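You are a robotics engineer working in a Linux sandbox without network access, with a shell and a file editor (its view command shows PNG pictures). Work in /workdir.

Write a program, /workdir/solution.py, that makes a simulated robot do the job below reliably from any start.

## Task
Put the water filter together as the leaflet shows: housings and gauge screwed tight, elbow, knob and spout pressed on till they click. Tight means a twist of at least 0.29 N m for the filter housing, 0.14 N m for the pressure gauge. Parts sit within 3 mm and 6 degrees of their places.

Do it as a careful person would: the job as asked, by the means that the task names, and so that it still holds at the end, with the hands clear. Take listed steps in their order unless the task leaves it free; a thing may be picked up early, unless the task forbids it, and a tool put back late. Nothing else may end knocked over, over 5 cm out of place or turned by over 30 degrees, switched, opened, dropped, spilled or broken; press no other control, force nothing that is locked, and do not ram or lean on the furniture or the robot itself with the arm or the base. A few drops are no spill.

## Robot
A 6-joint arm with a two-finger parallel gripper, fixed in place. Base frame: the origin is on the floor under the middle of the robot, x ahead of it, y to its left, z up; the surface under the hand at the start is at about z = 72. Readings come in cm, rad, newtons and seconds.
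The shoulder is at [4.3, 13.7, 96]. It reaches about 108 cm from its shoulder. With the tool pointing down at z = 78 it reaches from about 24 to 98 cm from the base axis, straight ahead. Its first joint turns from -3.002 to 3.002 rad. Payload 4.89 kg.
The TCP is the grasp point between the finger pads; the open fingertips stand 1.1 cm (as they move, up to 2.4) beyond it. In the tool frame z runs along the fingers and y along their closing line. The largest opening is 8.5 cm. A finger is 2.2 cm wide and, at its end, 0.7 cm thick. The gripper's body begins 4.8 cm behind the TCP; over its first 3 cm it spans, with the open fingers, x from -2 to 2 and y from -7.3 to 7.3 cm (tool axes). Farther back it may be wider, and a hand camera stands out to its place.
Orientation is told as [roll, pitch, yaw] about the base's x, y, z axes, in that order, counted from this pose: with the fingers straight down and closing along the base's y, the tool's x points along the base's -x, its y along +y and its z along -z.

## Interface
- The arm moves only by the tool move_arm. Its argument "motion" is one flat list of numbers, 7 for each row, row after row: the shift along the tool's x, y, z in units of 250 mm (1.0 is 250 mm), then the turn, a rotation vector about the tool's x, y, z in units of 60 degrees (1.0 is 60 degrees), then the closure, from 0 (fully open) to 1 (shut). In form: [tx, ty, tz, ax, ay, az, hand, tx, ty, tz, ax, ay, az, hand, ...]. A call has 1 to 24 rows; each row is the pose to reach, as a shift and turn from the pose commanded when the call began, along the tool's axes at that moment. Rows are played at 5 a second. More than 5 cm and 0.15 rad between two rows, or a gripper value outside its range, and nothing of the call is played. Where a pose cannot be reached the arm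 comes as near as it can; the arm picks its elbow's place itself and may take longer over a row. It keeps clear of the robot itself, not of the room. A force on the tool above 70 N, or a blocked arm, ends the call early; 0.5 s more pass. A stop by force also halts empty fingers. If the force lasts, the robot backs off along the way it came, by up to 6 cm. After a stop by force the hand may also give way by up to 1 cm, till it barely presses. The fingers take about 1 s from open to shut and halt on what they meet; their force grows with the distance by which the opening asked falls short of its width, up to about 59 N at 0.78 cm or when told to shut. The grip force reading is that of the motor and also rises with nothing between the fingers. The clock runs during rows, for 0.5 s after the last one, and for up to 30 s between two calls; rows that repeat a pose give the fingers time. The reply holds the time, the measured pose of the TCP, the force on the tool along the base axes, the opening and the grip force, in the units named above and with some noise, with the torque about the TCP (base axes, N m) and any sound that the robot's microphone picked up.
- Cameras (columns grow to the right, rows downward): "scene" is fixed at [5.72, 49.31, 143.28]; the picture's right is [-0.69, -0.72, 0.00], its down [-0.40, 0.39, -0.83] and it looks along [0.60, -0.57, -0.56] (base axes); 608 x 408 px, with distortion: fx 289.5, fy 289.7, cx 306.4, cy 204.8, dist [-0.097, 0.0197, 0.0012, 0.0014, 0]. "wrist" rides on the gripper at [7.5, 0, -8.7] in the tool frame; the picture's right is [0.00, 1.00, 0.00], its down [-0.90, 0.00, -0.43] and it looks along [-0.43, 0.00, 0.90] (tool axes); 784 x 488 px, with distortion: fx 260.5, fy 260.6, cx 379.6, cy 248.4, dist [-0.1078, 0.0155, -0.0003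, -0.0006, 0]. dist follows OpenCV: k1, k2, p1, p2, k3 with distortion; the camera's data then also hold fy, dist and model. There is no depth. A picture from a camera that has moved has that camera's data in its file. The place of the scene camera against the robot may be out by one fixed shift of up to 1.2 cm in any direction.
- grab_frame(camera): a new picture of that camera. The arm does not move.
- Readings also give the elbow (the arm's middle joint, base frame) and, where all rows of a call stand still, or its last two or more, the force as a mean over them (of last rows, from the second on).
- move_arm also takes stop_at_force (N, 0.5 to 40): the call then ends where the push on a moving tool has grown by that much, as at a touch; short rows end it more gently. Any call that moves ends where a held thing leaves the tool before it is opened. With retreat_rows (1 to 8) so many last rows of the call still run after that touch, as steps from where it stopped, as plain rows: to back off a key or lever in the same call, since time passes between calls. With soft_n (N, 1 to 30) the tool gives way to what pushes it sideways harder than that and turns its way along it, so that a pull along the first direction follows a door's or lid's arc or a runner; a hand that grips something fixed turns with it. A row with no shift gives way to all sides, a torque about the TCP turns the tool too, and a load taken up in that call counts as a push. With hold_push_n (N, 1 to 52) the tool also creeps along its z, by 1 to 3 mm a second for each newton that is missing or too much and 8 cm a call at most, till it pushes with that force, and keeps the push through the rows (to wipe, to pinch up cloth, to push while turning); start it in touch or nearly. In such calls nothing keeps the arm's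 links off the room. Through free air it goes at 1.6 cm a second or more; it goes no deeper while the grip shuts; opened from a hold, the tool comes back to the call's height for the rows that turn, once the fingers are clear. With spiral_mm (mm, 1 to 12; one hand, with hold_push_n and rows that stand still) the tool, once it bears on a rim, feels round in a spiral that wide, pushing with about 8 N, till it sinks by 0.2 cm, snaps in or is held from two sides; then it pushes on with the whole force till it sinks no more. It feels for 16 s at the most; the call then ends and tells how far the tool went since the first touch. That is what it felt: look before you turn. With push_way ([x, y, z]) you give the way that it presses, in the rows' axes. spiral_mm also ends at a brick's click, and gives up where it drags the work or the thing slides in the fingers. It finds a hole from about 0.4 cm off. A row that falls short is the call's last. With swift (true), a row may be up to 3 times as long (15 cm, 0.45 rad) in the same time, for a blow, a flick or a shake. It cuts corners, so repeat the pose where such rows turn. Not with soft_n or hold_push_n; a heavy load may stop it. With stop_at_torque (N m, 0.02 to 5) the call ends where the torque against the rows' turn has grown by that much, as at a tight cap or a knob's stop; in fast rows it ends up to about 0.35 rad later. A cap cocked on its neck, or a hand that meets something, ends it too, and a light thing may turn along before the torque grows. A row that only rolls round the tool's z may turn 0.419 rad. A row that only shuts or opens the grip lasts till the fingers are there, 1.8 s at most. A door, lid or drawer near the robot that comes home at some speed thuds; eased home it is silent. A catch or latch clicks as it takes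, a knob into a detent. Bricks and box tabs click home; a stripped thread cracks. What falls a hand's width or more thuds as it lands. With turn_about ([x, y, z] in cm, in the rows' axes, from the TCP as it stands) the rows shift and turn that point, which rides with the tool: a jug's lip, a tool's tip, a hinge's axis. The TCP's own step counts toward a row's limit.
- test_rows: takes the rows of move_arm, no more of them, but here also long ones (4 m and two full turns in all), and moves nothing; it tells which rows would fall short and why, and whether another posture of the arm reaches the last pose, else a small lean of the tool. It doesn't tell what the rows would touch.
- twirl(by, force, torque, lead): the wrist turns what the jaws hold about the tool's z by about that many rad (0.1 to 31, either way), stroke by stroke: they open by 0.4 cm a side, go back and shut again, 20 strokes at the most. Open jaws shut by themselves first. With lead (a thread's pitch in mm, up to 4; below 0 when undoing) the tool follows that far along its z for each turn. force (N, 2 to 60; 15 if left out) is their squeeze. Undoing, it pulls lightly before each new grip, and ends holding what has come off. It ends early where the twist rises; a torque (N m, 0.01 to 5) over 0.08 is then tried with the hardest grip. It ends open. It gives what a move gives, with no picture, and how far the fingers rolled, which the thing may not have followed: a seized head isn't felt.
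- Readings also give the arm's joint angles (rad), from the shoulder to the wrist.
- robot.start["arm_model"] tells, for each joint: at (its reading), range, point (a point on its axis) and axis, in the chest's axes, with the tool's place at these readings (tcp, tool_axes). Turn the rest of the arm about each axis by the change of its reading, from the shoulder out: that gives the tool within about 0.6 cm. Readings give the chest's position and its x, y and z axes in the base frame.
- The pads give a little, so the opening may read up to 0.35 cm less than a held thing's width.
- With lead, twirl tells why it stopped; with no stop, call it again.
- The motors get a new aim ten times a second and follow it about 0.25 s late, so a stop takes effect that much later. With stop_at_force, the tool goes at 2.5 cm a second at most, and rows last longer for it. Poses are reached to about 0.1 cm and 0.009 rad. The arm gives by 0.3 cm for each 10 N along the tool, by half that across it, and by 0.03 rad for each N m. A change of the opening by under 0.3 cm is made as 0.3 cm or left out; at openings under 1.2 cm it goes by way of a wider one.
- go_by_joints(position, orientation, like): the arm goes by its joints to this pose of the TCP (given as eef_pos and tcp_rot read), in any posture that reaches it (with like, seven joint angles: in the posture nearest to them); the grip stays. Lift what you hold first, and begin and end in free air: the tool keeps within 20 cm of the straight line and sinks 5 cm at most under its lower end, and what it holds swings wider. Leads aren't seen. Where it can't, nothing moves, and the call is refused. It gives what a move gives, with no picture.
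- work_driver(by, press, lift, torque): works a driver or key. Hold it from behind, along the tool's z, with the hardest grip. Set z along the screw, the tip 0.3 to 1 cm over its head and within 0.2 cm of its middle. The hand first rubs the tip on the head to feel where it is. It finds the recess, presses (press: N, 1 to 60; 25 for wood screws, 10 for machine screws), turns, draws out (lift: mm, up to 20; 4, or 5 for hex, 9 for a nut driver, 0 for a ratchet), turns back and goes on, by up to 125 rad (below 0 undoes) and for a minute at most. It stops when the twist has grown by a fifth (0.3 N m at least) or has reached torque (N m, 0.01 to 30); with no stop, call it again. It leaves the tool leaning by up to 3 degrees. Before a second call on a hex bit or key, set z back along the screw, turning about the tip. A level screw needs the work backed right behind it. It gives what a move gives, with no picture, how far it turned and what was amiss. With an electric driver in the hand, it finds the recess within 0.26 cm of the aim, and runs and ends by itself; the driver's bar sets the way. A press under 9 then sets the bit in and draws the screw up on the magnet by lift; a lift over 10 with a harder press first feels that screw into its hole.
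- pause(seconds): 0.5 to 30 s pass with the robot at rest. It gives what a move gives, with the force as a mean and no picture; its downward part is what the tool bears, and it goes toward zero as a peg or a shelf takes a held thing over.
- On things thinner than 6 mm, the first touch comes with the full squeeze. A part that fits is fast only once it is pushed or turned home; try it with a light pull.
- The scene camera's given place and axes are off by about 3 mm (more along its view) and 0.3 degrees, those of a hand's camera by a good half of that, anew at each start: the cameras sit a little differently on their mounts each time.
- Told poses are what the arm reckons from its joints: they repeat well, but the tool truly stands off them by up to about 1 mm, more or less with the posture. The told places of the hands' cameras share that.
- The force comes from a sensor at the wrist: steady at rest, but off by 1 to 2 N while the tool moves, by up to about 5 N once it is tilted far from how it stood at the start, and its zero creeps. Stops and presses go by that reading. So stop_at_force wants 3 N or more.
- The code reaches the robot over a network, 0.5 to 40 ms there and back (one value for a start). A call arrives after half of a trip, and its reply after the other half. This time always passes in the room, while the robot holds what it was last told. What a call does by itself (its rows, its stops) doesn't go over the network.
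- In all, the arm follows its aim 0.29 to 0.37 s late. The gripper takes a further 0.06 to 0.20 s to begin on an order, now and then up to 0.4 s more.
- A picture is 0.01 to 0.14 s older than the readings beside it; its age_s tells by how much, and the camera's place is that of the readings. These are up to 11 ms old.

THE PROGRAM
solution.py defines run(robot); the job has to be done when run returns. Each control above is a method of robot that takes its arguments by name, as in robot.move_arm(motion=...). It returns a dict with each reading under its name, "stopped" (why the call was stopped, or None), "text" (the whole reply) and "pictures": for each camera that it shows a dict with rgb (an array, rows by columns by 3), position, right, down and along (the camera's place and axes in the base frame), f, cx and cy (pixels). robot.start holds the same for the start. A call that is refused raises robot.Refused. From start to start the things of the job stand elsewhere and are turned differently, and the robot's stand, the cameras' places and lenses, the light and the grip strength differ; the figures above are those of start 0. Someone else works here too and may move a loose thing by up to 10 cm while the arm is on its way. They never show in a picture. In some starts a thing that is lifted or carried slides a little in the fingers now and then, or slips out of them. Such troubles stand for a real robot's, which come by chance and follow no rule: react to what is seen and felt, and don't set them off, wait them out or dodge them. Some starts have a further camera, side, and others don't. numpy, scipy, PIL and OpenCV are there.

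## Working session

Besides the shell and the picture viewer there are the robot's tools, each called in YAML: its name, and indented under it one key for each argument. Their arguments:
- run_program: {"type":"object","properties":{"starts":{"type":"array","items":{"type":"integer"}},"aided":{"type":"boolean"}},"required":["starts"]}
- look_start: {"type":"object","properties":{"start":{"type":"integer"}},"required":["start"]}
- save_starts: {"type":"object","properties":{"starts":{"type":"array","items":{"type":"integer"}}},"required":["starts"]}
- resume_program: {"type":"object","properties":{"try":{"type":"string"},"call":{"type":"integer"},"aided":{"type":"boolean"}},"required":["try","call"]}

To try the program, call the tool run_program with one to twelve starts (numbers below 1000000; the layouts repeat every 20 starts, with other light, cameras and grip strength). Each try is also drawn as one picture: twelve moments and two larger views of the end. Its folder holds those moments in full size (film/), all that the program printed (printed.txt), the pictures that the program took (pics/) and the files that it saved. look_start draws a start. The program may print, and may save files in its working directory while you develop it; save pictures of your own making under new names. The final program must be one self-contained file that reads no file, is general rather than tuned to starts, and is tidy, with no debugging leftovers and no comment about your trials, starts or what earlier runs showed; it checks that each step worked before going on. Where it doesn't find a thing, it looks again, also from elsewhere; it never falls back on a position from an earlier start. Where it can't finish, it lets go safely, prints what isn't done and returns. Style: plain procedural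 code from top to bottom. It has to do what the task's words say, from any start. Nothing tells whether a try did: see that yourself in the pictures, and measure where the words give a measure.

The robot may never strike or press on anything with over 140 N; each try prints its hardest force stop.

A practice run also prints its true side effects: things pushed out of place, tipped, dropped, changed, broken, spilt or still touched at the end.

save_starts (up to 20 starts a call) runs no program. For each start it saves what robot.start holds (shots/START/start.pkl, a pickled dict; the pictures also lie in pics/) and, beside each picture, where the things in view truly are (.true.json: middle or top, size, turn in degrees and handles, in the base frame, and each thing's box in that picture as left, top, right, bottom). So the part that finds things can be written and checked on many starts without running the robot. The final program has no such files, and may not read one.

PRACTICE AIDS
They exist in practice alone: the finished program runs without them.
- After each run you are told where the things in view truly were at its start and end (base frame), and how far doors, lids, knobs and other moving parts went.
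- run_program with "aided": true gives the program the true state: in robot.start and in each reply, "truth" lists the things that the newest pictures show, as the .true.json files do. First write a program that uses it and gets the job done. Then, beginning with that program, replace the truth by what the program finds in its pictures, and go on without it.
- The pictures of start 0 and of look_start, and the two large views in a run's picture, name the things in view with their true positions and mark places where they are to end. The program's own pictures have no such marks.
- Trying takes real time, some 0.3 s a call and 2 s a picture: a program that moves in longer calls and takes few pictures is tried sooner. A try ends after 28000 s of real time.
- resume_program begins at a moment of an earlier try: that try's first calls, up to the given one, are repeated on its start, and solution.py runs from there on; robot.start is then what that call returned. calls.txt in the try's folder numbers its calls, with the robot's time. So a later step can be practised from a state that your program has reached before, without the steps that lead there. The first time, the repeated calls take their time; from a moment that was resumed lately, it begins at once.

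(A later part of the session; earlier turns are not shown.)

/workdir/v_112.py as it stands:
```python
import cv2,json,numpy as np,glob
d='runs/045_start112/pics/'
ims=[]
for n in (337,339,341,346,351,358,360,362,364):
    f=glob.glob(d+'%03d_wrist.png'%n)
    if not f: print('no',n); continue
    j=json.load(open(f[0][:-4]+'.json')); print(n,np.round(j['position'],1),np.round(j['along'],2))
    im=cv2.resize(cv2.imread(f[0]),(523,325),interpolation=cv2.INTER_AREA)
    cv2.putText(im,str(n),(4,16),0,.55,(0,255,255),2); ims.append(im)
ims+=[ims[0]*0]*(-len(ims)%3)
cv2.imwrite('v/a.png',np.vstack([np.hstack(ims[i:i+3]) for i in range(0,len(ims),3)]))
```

```bash
cd /workdir; sed -i 's/(337,339,341,346,351,358,360,362,364)/(374,378,383,388,393,400,402,405,407)/' v_112.py; python3 v_112.py
```

```text
374 [ 66.2  -6.9 111.6] [ 0.43 -0.   -0.9 ]
378 [ 73.2  23.5 100.6] [ 0.43 -0.   -0.9 ]
383 [ 59.1  37.5 100.6] [ 0.43 -0.   -0.9 ]
388 [64.3 22.2 96.4] [ 0.42  0.07 -0.9 ]
393 [64.3 22.2 91.4] [ 0.42  0.08 -0.9 ]
400 [ 53.4 -17.9 114.6] [ 0.43 -0.   -0.9 ]
402 [ 53.4  10.1 114.7] [ 0.43 -0.   -0.9 ]
405 [ 53.4  36.1 114.7] [ 0.43 -0.   -0.9 ]
407 [ 70.5  33.  114.6] [ 0.43 -0.   -0.9 ]
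```

View /workdir/v/a.png

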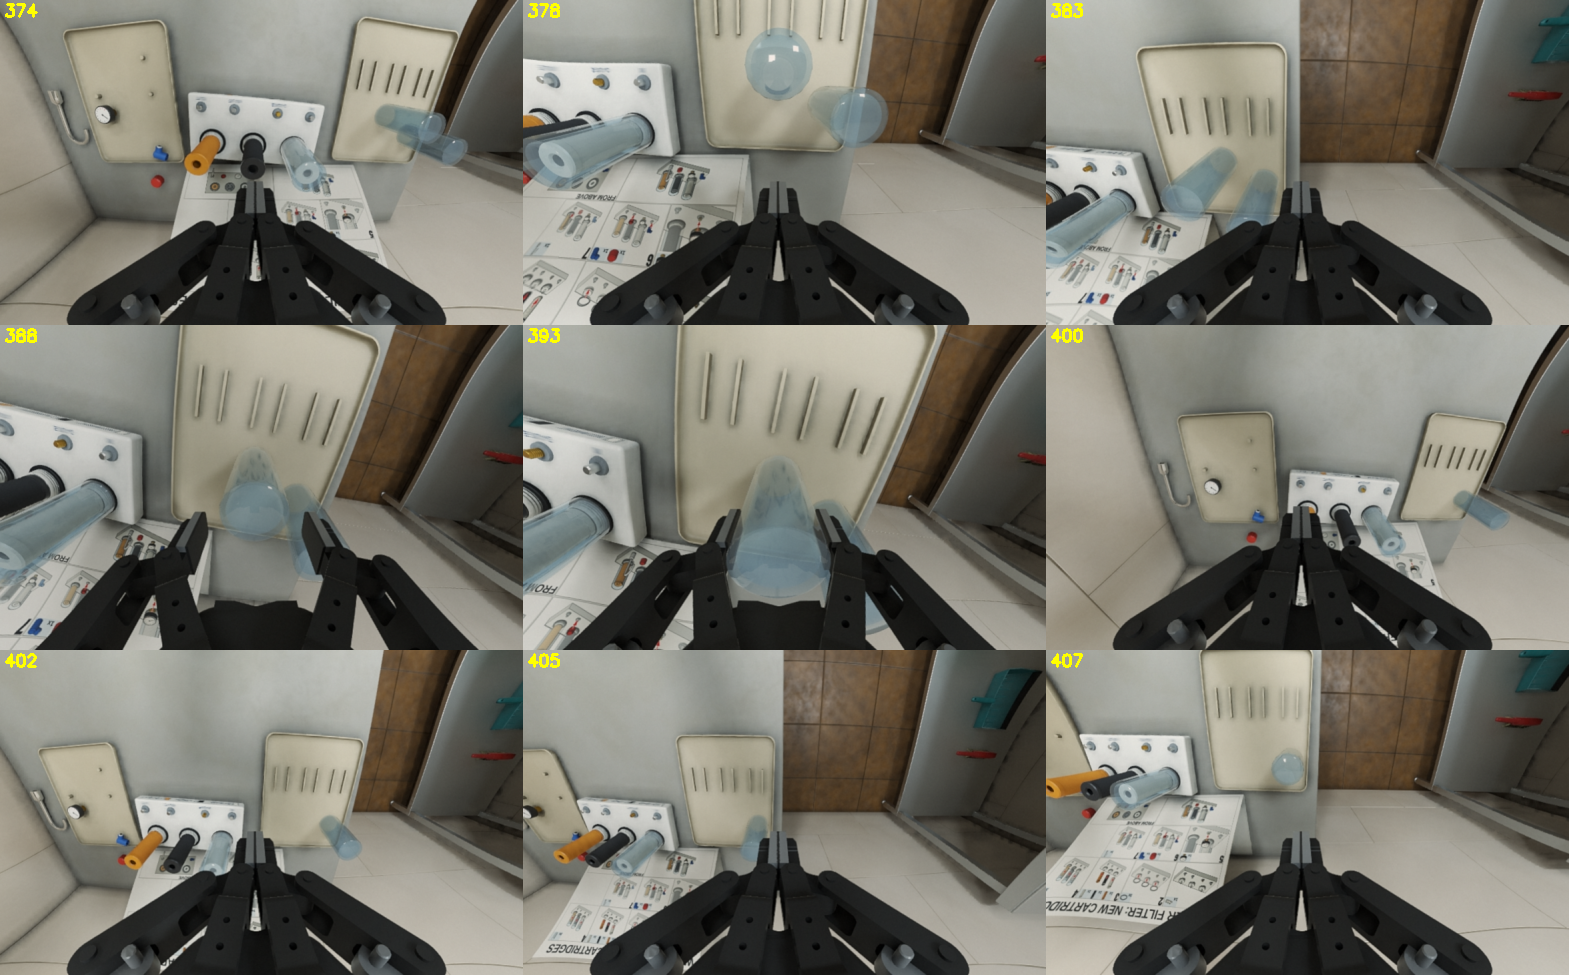

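```bash
cd /workdir
cmp sol.py solution.py && echo same; df -h /workdir | tail -1; free -m | head -2
```

```text
same
/dev/vda        252G  4.7G   77G   6% /
               total        used        free      shared  buff/cache   available
Mem:            3984         366        3560          13         301        3618
```

run_program:
  starts: [114,115,116,117,118,119]

```text
start 114: the program ran to its end; ended at 1791 s after 1053 calls; force stops 0; side effects: none; picture: runs/046_start114/film.png
truly, at the start (base frame, cm): filter base middle [82.2, 3.4, 75.4], turned -90.0 degrees; housing seal middle [68.3, 40.9, 73.6], turned -92.0 degrees; sediment cartridge middle [78.2, -23.9, 77.8], turned -176.0 degrees; housing seal middle [68.0, 33.8, 73.6], turned -92.0 degrees; carbon cartridge middle [97.1, -28.9, 77.2], turned -161.0 degrees; housing seal middle [67.7, 26.6, 73.6], turned -92.0 degrees; softener cartridge middle [94.5, -18.0, 77.2], turned 10.0 degrees; filter housing middle [70.2, 16.7, 78.4], turned 98.0 degrees; filter housing middle [76.0, 33.4, 79.0], turned -92.0 degrees; filter housing middle [67.4, 3.2, 74.8], turned 157.0 degrees; inlet elbow middle [58.7, 0.9, 72.9], turned -98.0 degrees; pressure gauge middle [57.5, 9.5, 73.7], turned -24.0 degrees; valve knob middle [68.9, -8.9, 73.1], turned -51.0 degrees; swan spout middle [81.5, -29.9, 73.4], turned -42.0 degrees; draining tray middle [72.5, 33.6, 72.7], turned -92.0 degrees
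truly, at the end (base frame, cm): filter base middle [82.2, 3.4, 75.4], turned -90.0 degrees; housing seal middle [85.0, 3.4, 75.7], turned -108.0 degrees; sediment cartridge middle [84.9, 12.3, 82.3], turned -137.0 degrees; housing seal middle [85.0, 12.2, 75.7], turned -136.0 degrees; carbon cartridge middle [85.0, 3.5, 82.3], turned -145.0 degrees; housing seal middle [85.0, -5.4, 75.7], turned 73.0 degrees; softener cartridge middle [85.0, -5.3, 82.3], turned 67.0 degrees; filter housing middle [85.0, 12.2, 82.4], turned 96.0 degrees; filter housing middle [85.0, 3.4, 82.4], turned -141.0 degrees; filter housing middle [85.0, -5.4, 82.4], turned 146.0 degrees; inlet elbow middle [77.8, 15.3, 77.4], turned -91.0 degrees; pressure gauge middle [77.8, 7.8, 77.5], turned -24.0 degrees; valve knob middle [77.8, -1.0, 76.9], turned -49.0 degrees; swan spout middle [75.3, -7.8, 82.7], turned -90.0 degrees
Step 1: the part slipped out of the fingers
Step 3: the seal cannot be gripped
Step 4: the part slipped out of the fingers
The water filter is put together.

start 115: the program ran to its end; ended at 1520 s after 899 calls; force stops 0; side effects: none; picture: runs/046_start115/film.png
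truly, at the start (base frame, cm): filter base middle [76.5, 3.2, 75.4], turned -90.0 degrees; housing seal middle [61.6, 39.4, 73.6], turned -87.0 degrees; sediment cartridge middle [55.9, -4.3, 77.2], turned -165.0 degrees; housing seal middle [62.0, 32.3, 73.6], turned -87.0 degrees; carbon cartridge middle [76.5, -33.4, 77.8], turned -74.0 degrees; housing seal middle [62.4, 25.2, 73.6], turned -87.0 degrees; softener cartridge middle [79.2, -18.8, 77.8], turned 117.0 degrees; filter housing middle [95.3, 36.4, 74.8], turned -32.0 degrees; filter housing middle [70.0, 32.7, 79.0], turned -87.0 degrees; filter housing middle [74.4, 25.4, 79.0], turned -87.0 degrees; inlet elbow middle [63.6, 10.2, 72.9], turned 172.0 degrees; pressure gauge middle [63.4, -7.9, 73.7], turned -133.0 degrees; valve knob middle [67.5, -19.1, 73.7], turned 32.0 degrees; swan spout middle [68.6, -42.5, 72.8], turned 156.0 degrees; draining tray middle [66.6, -24.9, 72.9], turned -91.0 degrees
truly, at the end (base frame, cm): filter base middle [76.5, 3.3, 75.4], turned -90.0 degrees; housing seal middle [79.2, -5.5, 75.7], turned -131.0 degrees; sediment cartridge middle [79.3, 12.1, 82.3], turned -151.0 degrees; housing seal middle [79.2, 12.1, 75.7], turned -150.0 degrees; carbon cartridge middle [79.2, 3.3, 82.3], turned -59.0 degrees; housing seal middle [79.3, 3.3, 75.7], turned -117.0 degrees; softener cartridge middle [79.3, -5.6, 82.3], turned 132.0 degrees; filter housing middle [79.2, -5.5, 82.4], turned 157.0 degrees; filter housing middle [79.3, 12.1, 82.4], turned -78.0 degrees; filter housing middle [79.3, 3.3, 82.4], turned -142.0 degrees; inlet elbow middle [72.1, 15.1, 77.4], turned -91.0 degrees; pressure gauge middle [72.1, 7.7, 77.5], turned -122.0 degrees; valve knob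 middle [72.0, -1.1, 76.9], turned 16.0 degrees; swan spout middle [69.6, -7.9, 82.7], turned -89.0 degrees; draining tray middle [66.5, 32.5, 72.7], turned -87.0 degrees
Step 2: the part slipped out of the fingers
The water filter is put together.

start 116: the program ran to its end; ended at 1625 s after 985 calls; force stops 0; side effects: none; picture: runs/046_start116/film.png
truly, at the start (base frame, cm): filter base middle [87.2, 3.4, 75.4], turned -90.0 degrees; housing seal middle [71.1, 39.4, 73.6], turned -95.0 degrees; sediment cartridge middle [72.2, -5.4, 77.2], turned -172.0 degrees; housing seal middle [70.4, 32.3, 73.6], turned -95.0 degrees; carbon cartridge middle [90.6, -25.8, 77.8], turned -157.0 degrees; housing seal middle [69.7, 25.2, 73.6], turned -95.0 degrees; softener cartridge middle [84.0, -22.6, 77.8], turned 25.0 degrees; filter housing middle [83.3, 38.7, 75.4], turned -28.0 degrees; filter housing middle [78.4, 31.6, 79.0], turned -95.0 degrees; filter housing middle [67.7, 9.0, 74.8], turned -112.0 degrees; inlet elbow middle [60.3, -1.4, 72.9], turned 75.0 degrees; pressure gauge middle [88.8, -15.3, 74.3], turned 75.0 degrees; valve knob middle [84.6, -34.9, 73.7], turned -19.0 degrees; swan spout middle [78.9, -41.2, 72.8], turned -176.0 degrees; draining tray middle [74.9, 31.9, 72.7], turned -95.0 degrees
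truly, at the end (base frame, cm): filter base middle [87.1, 3.4, 75.4], turned -90.0 degrees; housing seal middle [90.0, -5.3, 75.7], turned -114.0 degrees; sediment cartridge middle [89.9, 12.3, 82.3], turned -157.0 degrees; housing seal middle [90.0, 12.3, 75.7], turned -139.0 degrees; carbon cartridge middle [89.9, 3.5, 82.3], turned -127.0 degrees; housing seal middle [89.9, 3.4, 75.7], turned -128.0 degrees; softener cartridge middle [89.9, -5.3, 82.3], turned 35.0 degrees; filter housing middle [90.0, -5.4, 82.4], turned -65.0 degrees; filter housing middle [89.9, 12.2, 82.4], turned -114.0 degrees; filter housing middle [89.9, 3.4, 82.4], turned 148.0 degrees; inlet elbow middle [82.7, 15.3, 77.4], turned -90.0 degrees; pressure gauge middle [82.7, 7.8, 77.5], turned 79.0 degrees; valve knob middle [82.7, -1.0, 76.9], turned 56.0 degrees; swan spout middle [80.3, -7.8, 82.7], turned -90.0 degrees
Step 3: the part slipped out of the fingers
The water filter is put together.

start 117: the program ran to its end; ended at 1468 s after 851 calls; force stops 0; side effects: none; picture: runs/046_start117/film.png
truly, at the start (base frame, cm): filter base middle [77.2, 8.4, 75.4], turned -90.0 degrees; housing seal middle [63.8, 44.7, 73.6], turned -89.0 degrees; sediment cartridge middle [62.6, 3.4, 77.2], turned 17.0 degrees; housing seal middle [63.9, 37.6, 73.6], turned -89.0 degrees; carbon cartridge middle [88.5, -15.5, 77.2], turned 150.0 degrees; housing seal middle [64.0, 30.4, 73.6], turned -89.0 degrees; softener cartridge middle [74.5, -32.1, 77.8], turned -100.0 degrees; filter housing middle [56.4, 45.4, 79.0], turned 101.0 degrees; filter housing middle [71.9, 37.7, 79.0], turned -89.0 degrees; filter housing middle [56.4, 16.3, 74.8], turned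 71.0 degrees; inlet elbow middle [89.7, -32.4, 72.9], turned 31.0 degrees; pressure gauge middle [54.8, 6.3, 73.7], turned -102.0 degrees; valve knob middle [67.1, -39.3, 73.1], turned -75.0 degrees; swan spout middle [68.9, -31.1, 73.9], turned -94.0 degrees; draining tray middle [68.4, 37.6, 72.7], turned -89.0 degrees
truly, at the end (base frame, cm): filter base middle [77.2, 8.4, 75.4], turned -90.0 degrees; housing seal middle [80.0, -0.3, 75.7], turned 164.0 degrees; sediment cartridge middle [80.0, 17.2, 82.3], turned 33.0 degrees; housing seal middle [80.0, 8.4, 75.7], turned -72.0 degrees; carbon cartridge middle [79.9, 8.4, 82.3], turned 165.0 degrees; housing seal middle [80.0, 17.2, 75.7], turned -133.0 degrees; softener cartridge middle [80.0, -0.3, 82.3], turned -84.0 degrees; filter housing middle [80.0, 8.4, 82.4], turned 39.0 degrees; filter housing middle [79.9, 17.2, 82.4], turned -109.0 degrees; filter housing middle [80.0, -0.4, 82.4], turned -33.0 degrees; inlet elbow middle [72.7, 20.3, 77.4], turned -90.0 degrees; pressure gauge middle [72.8, 12.8, 77.5], turned -82.0 degrees; valve knob middle [72.8, 4.0, 76.9], turned 15.0 degrees; swan spout middle [70.4, -2.8, 82.7], turned -90.0 degrees
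The water filter is put together.

start 118: the program ran to its end; ended at 1530 s after 896 calls; force stops 0; side effects: none; picture: runs/046_start118/film.png
truly, at the start (base frame, cm): filter base middle [72.2, -6.6, 75.4], turned -90.0 degrees; housing seal middle [59.2, 29.5, 73.6], turned -90.0 degrees; sediment cartridge middle [59.3, -53.0, 77.2], turned 143.0 degrees; housing seal middle [59.2, 22.4, 73.6], turned -90.0 degrees; carbon cartridge middle [71.2, -42.8, 77.8], turned -90.0 degrees; housing seal middle [59.2, 15.3, 73.6], turned -90.0 degrees; softener cartridge middle [57.2, -17.0, 77.2], turned -168.0 degrees; filter housing middle [71.2, 29.9, 79.0], turned -90.0 degrees; filter housing middle [67.2, 22.4, 79.0], turned -90.0 degrees; filter housing middle [47.1, -9.8, 74.8], turned 33.0 degrees; inlet elbow middle [65.5, -44.8, 73.5], turned 80.0 degrees; pressure gauge middle [63.3, -28.0, 74.3], turned -18.0 degrees; valve knob middle [76.9, -31.6, 73.7], turned 118.0 degrees; swan spout middle [77.0, -49.4, 72.8], turned 6.0 degrees; draining tray middle [63.7, -35.6, 72.9], turned -90.0 degrees
truly, at the end (base frame, cm): filter base middle [72.1, -6.7, 75.4], turned -90.0 degrees; housing seal middle [74.8, -15.5, 75.7], turned -119.0 degrees; sediment cartridge middle [74.8, 2.1, 82.3], turned -172.0 degrees; housing seal middle [74.9, -6.8, 75.7], turned -90.0 degrees; carbon cartridge middle [74.8, -6.6, 82.3], turned -61.0 degrees; housing seal middle [74.9, 2.2, 75.7], turned -137.0 degrees; softener cartridge middle [74.8, -15.5, 82.3], turned -169.0 degrees; filter housing middle [74.9, -6.7, 82.4], turned -141.0 degrees; filter housing middle [74.9, 2.1, 82.4], turned -124.0 degrees; filter housing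 middle [74.8, -15.5, 82.4], turned 131.0 degrees; inlet elbow middle [67.7, 5.2, 77.4], turned -92.0 degrees; pressure gauge middle [67.7, -2.2, 77.5], turned 76.0 degrees; valve knob middle [67.6, -11.0, 76.9], turned 133.0 degrees; swan spout middle [65.1, -17.9, 82.7], turned -90.0 degrees; draining tray middle [63.7, 22.4, 72.7], turned -90.0 degrees; leaflet middle [90.0, -3.7, 85.3], turned -89.0 degrees
Step 11: the knob seems to have moved
The water filter is put together.

start 119: the program ran to its end; ended at 1423 s after 846 calls; force stops 0; side effects: none; picture: runs/046_start119/film.png
truly, at the start (base frame, cm): filter base middle [75.6, 9.0, 75.4], turned -85.0 degrees; housing seal middle [62.4, 44.8, 73.6], turned -87.0 degrees; sediment cartridge middle [59.4, 7.9, 77.2], turned -76.0 degrees; housing seal middle [62.8, 37.7, 73.6], turned -87.0 degrees; carbon cartridge middle [79.4, -27.0, 77.8], turned 14.0 degrees; housing seal middle [63.2, 30.6, 73.6], turned -87.0 degrees; softener cartridge middle [85.6, -37.9, 77.2], turned 135.0 degrees; filter housing middle [74.3, 45.9, 79.0], turned -87.0 degrees; filter housing middle [70.8, 38.1, 79.0], turned -87.0 degrees; filter housing middle [88.9, 39.9, 74.8], turned -10.0 degrees; inlet elbow middle [56.6, 2.0, 72.9], turned -103.0 degrees; pressure gauge middle [50.5, 13.3, 73.7], turned 126.0 degrees; valve knob middle [81.4, -14.5, 73.7], turned -26.0 degrees; swan spout middle [70.6, -15.4, 73.4], turned -5.0 degrees; draining tray middle [67.3, 37.9, 72.7], turned -87.0 degrees
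truly, at the end (base frame, cm): filter base middle [75.6, 9.0, 75.4], turned -85.0 degrees; housing seal middle [79.2, 0.4, 75.7], turned -130.0 degrees; sediment cartridge middle [77.7, 17.9, 82.3], turned -57.0 degrees; housing seal middle [78.4, 9.2, 75.7], turned -68.0 degrees; carbon cartridge middle [78.4, 9.2, 82.3], turned 34.0 degrees; housing seal middle [77.7, 18.0, 75.7], turned -142.0 degrees; softener cartridge middle [79.1, 0.4, 82.3], turned -160.0 degrees; filter housing middle [78.4, 9.2, 82.4], turned -131.0 degrees; filter housing middle [77.7, 18.0, 82.4], turned -102.0 degrees; filter housing middle [79.1, 0.4, 82.4], turned -9.0 degrees; inlet elbow middle [70.3, 20.4, 77.4], turned -86.0 degrees; pressure gauge middle [70.9, 13.0, 77.5], turned 111.0 degrees; valve knob middle [71.6, 4.2, 76.9], turned -36.0 degrees; swan spout middle [69.7, -2.7, 82.7], turned -85.0 degrees; leaflet middle [93.7, 11.4, 85.3], turned -88.0 degrees
The water filter is put together.
```

View /workdir/runs/046_start114/film.png

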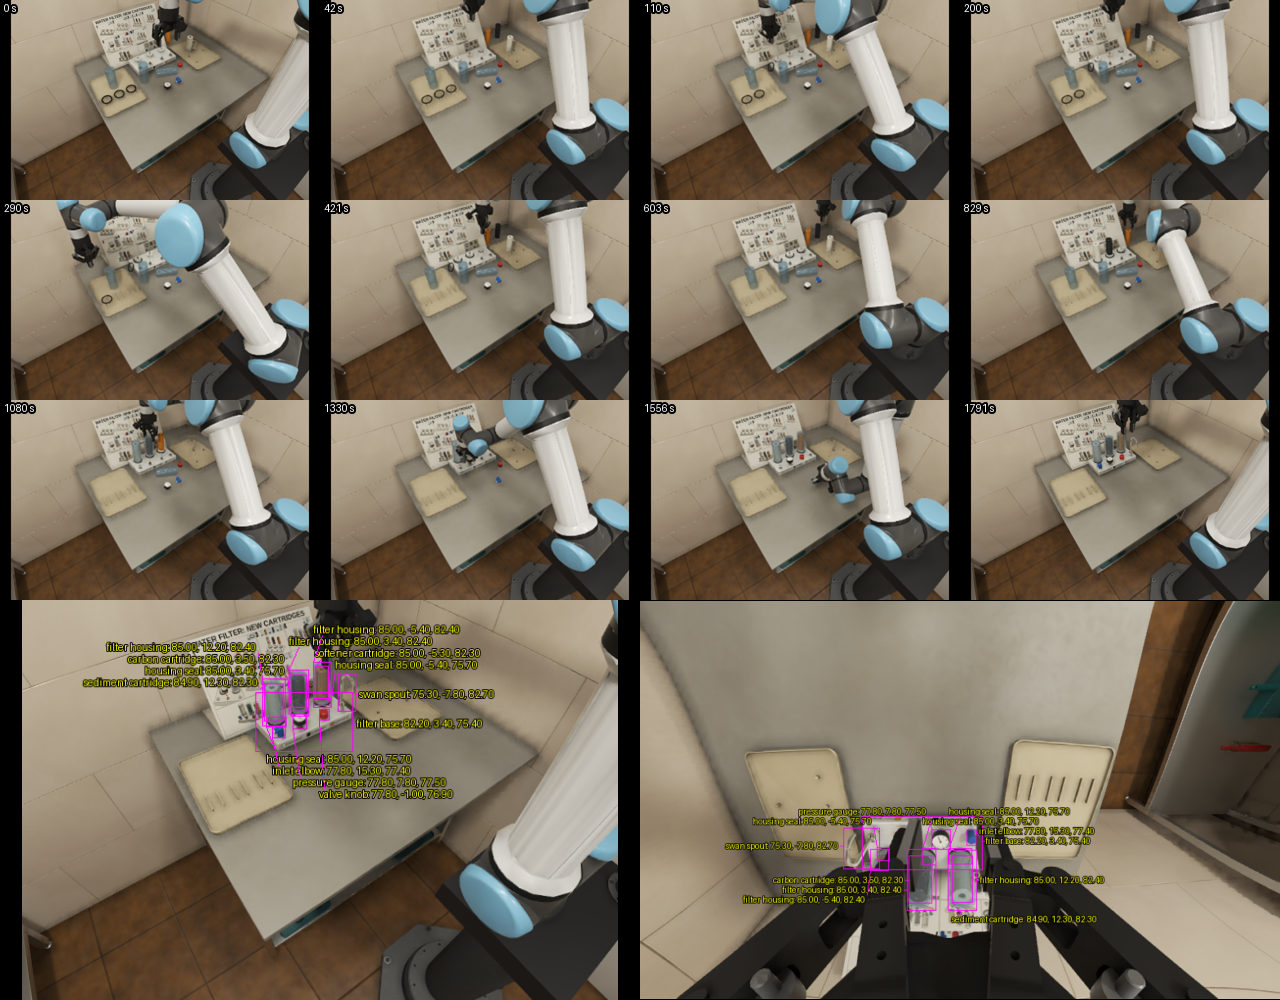

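```bash
cd /workdir
python3 - <<'E'
import cv2,numpy as np
ims=[]
for s in range(114,120):
    im=cv2.imread(f'runs/046_start{s}/film.png')[600:1000,0:640].copy()
    cv2.putText(im,str(s),(30,30),0,.9,(0,255,255),2); ims.append(im)
cv2.imwrite('v/b.png',np.vstack([np.hstack(ims[i:i+3]) for i in (0,3)]))
E
for d in runs/044_* runs/045_* runs/046_*; do cmp -s $d/solution.py solution.py && echo -n "same " ; echo "$d: $(uniq $d/printed.txt | tr '\n' '|')"; done
python3 lint.py 2>&1 | tail -5; grep -nE "open\(|truth|pickle|imwrite|np\.load|np\.save" solution.py; grep -nE "^\s*#" solution.py
```

```text
same runs/044_start100: Step 2: the part slipped out of the fingers|The water filter is put together.|
same runs/044_start101: The water filter is put together.|
same runs/044_start102: The water filter is put together.|
same runs/044_start103: The water filter is put together.|
same runs/044_start104: Step 11: the part slipped out of the fingers|The water filter is put together.|
same runs/044_start105: Step 11: the knob was not gripped|The water filter is put together.|
same runs/044_start106: The water filter is put together.|
same runs/045_start107: Step 9: the fingers met something on their way to the housing|Step 9: the part slipped out of the fingers|The water filter is put together.|
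same runs/045_start108: The water filter is put together.|
same runs/045_start109: Step 12: the elbow seems to have moved|The water filter is put together.|
same runs/045_start110: Step 10: the gauge seems to have moved|The water filter is put together.|
same runs/045_start111: The water filter is put together.|
same runs/045_start112: Step 8: the part slipped out of the fingers|Step 9: no housing is to be seen|Not fitted: housing, gauge, knob, elbow, spout|
same runs/045_start113: Step 13: the fingers met something on their way to the spout|The water filter is put together.|
same runs/046_start114: Step 1: the part slipped out of the fingers|Step 3: the seal cannot be gripped|Step 4: the part slipped out of the fingers|The water filter is put together.|
same runs/046_start115: Step 2: the part slipped out of the fingers|The water filter is put together.|
same runs/046_start116: Step 3: the part slipped out of the fingers|The water filter is put together.|
same runs/046_start117: The water filter is put together.|
same runs/046_start118: Step 11: the knob seems to have moved|The water filter is put together.|
same runs/046_start119: The water filter is put together.|
run undefined {'trouble'}
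long 0 lines 1981
11:# ---------------------------------------------------------------- geometry
64:# A solid is a pose and half sizes: (radius, half length) for a rod, three of them for a block.
116:# ---------------------------------------------------------------- the things
122:# The base and the trays are described with x to the back, y to the left and true heights.
137:# A part has its origin in the middle of its mouth, z along its axis and x toward its outlet.
157:# The leaflet's steps in their order, each with the pose on the base where the part ends.
164:# Heights of a part's mouth: where it first meets the base or what is on it, and where it comes to rest by itself.
170:# What the program knows of the arm and of the room at this moment.
204:# ---------------------------------------------------------------- the arm's shape and reach
264:# ---------------------------------------------------------------- pictures
417:# ---------------------------------------------------------------- fitting shapes to edges
543:# ---------------------------------------------------------------- finding things
581:# Raised off the table, the chrome spout mirrors it and shows only by its streaks.
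890:# ---------------------------------------------------------------- moving
1067:# ---------------------------------------------------------------- looking
1283:# ---------------------------------------------------------------- grasping
1560:# ---------------------------------------------------------------- fitting the parts
1778:# ---------------------------------------------------------------- the job
```

View /workdir/v/b.png

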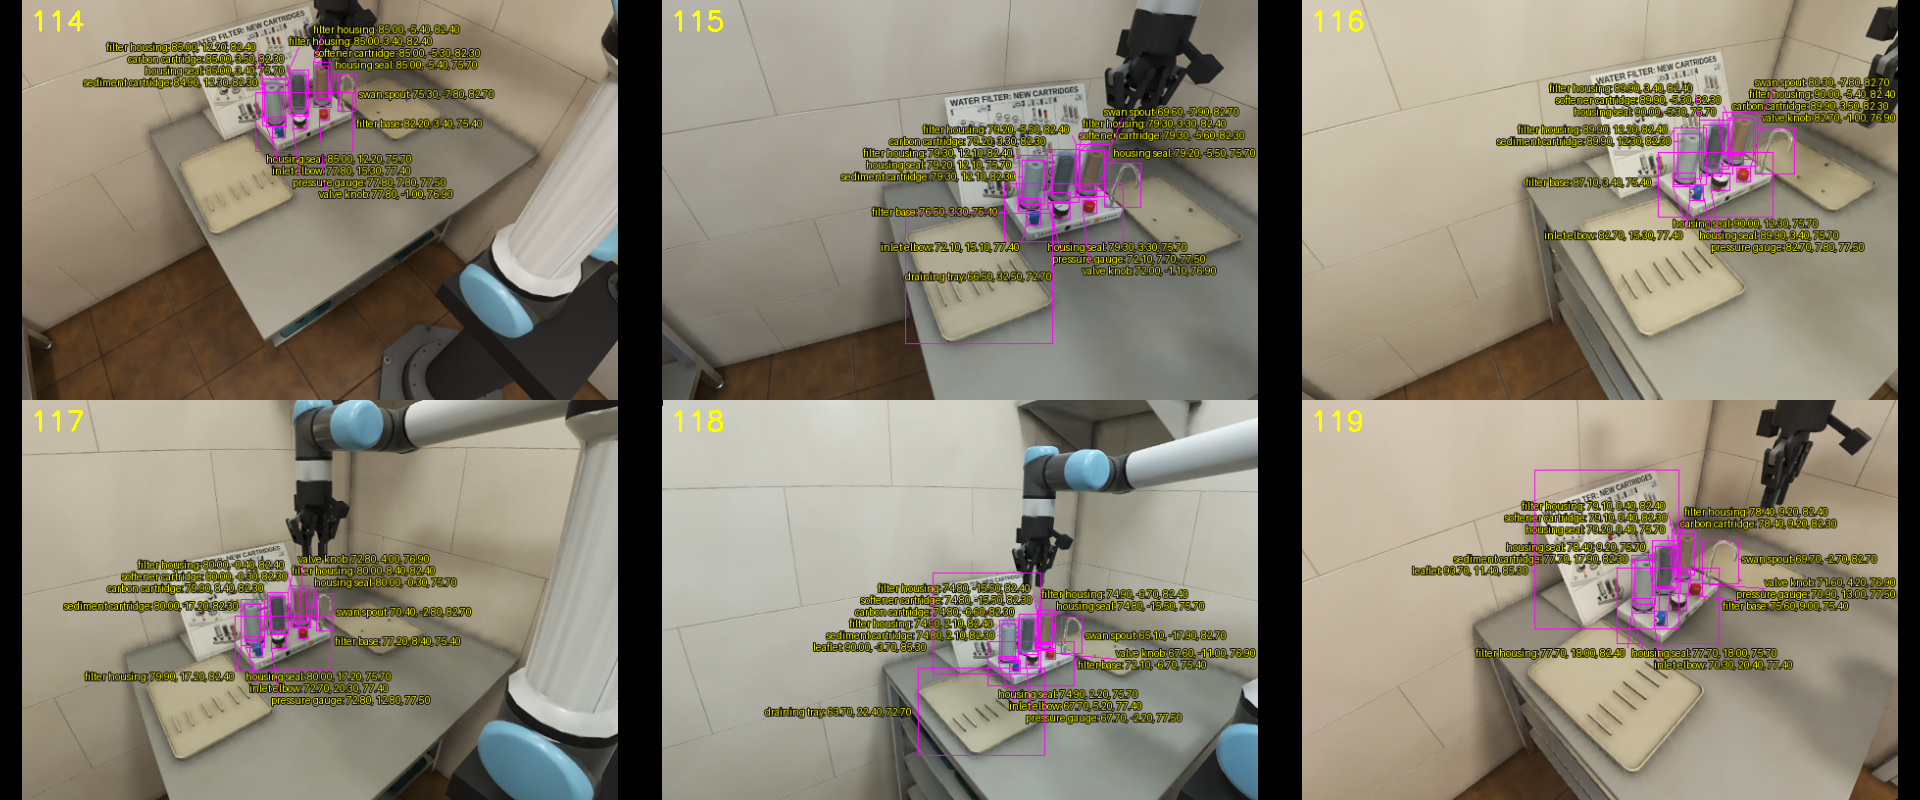

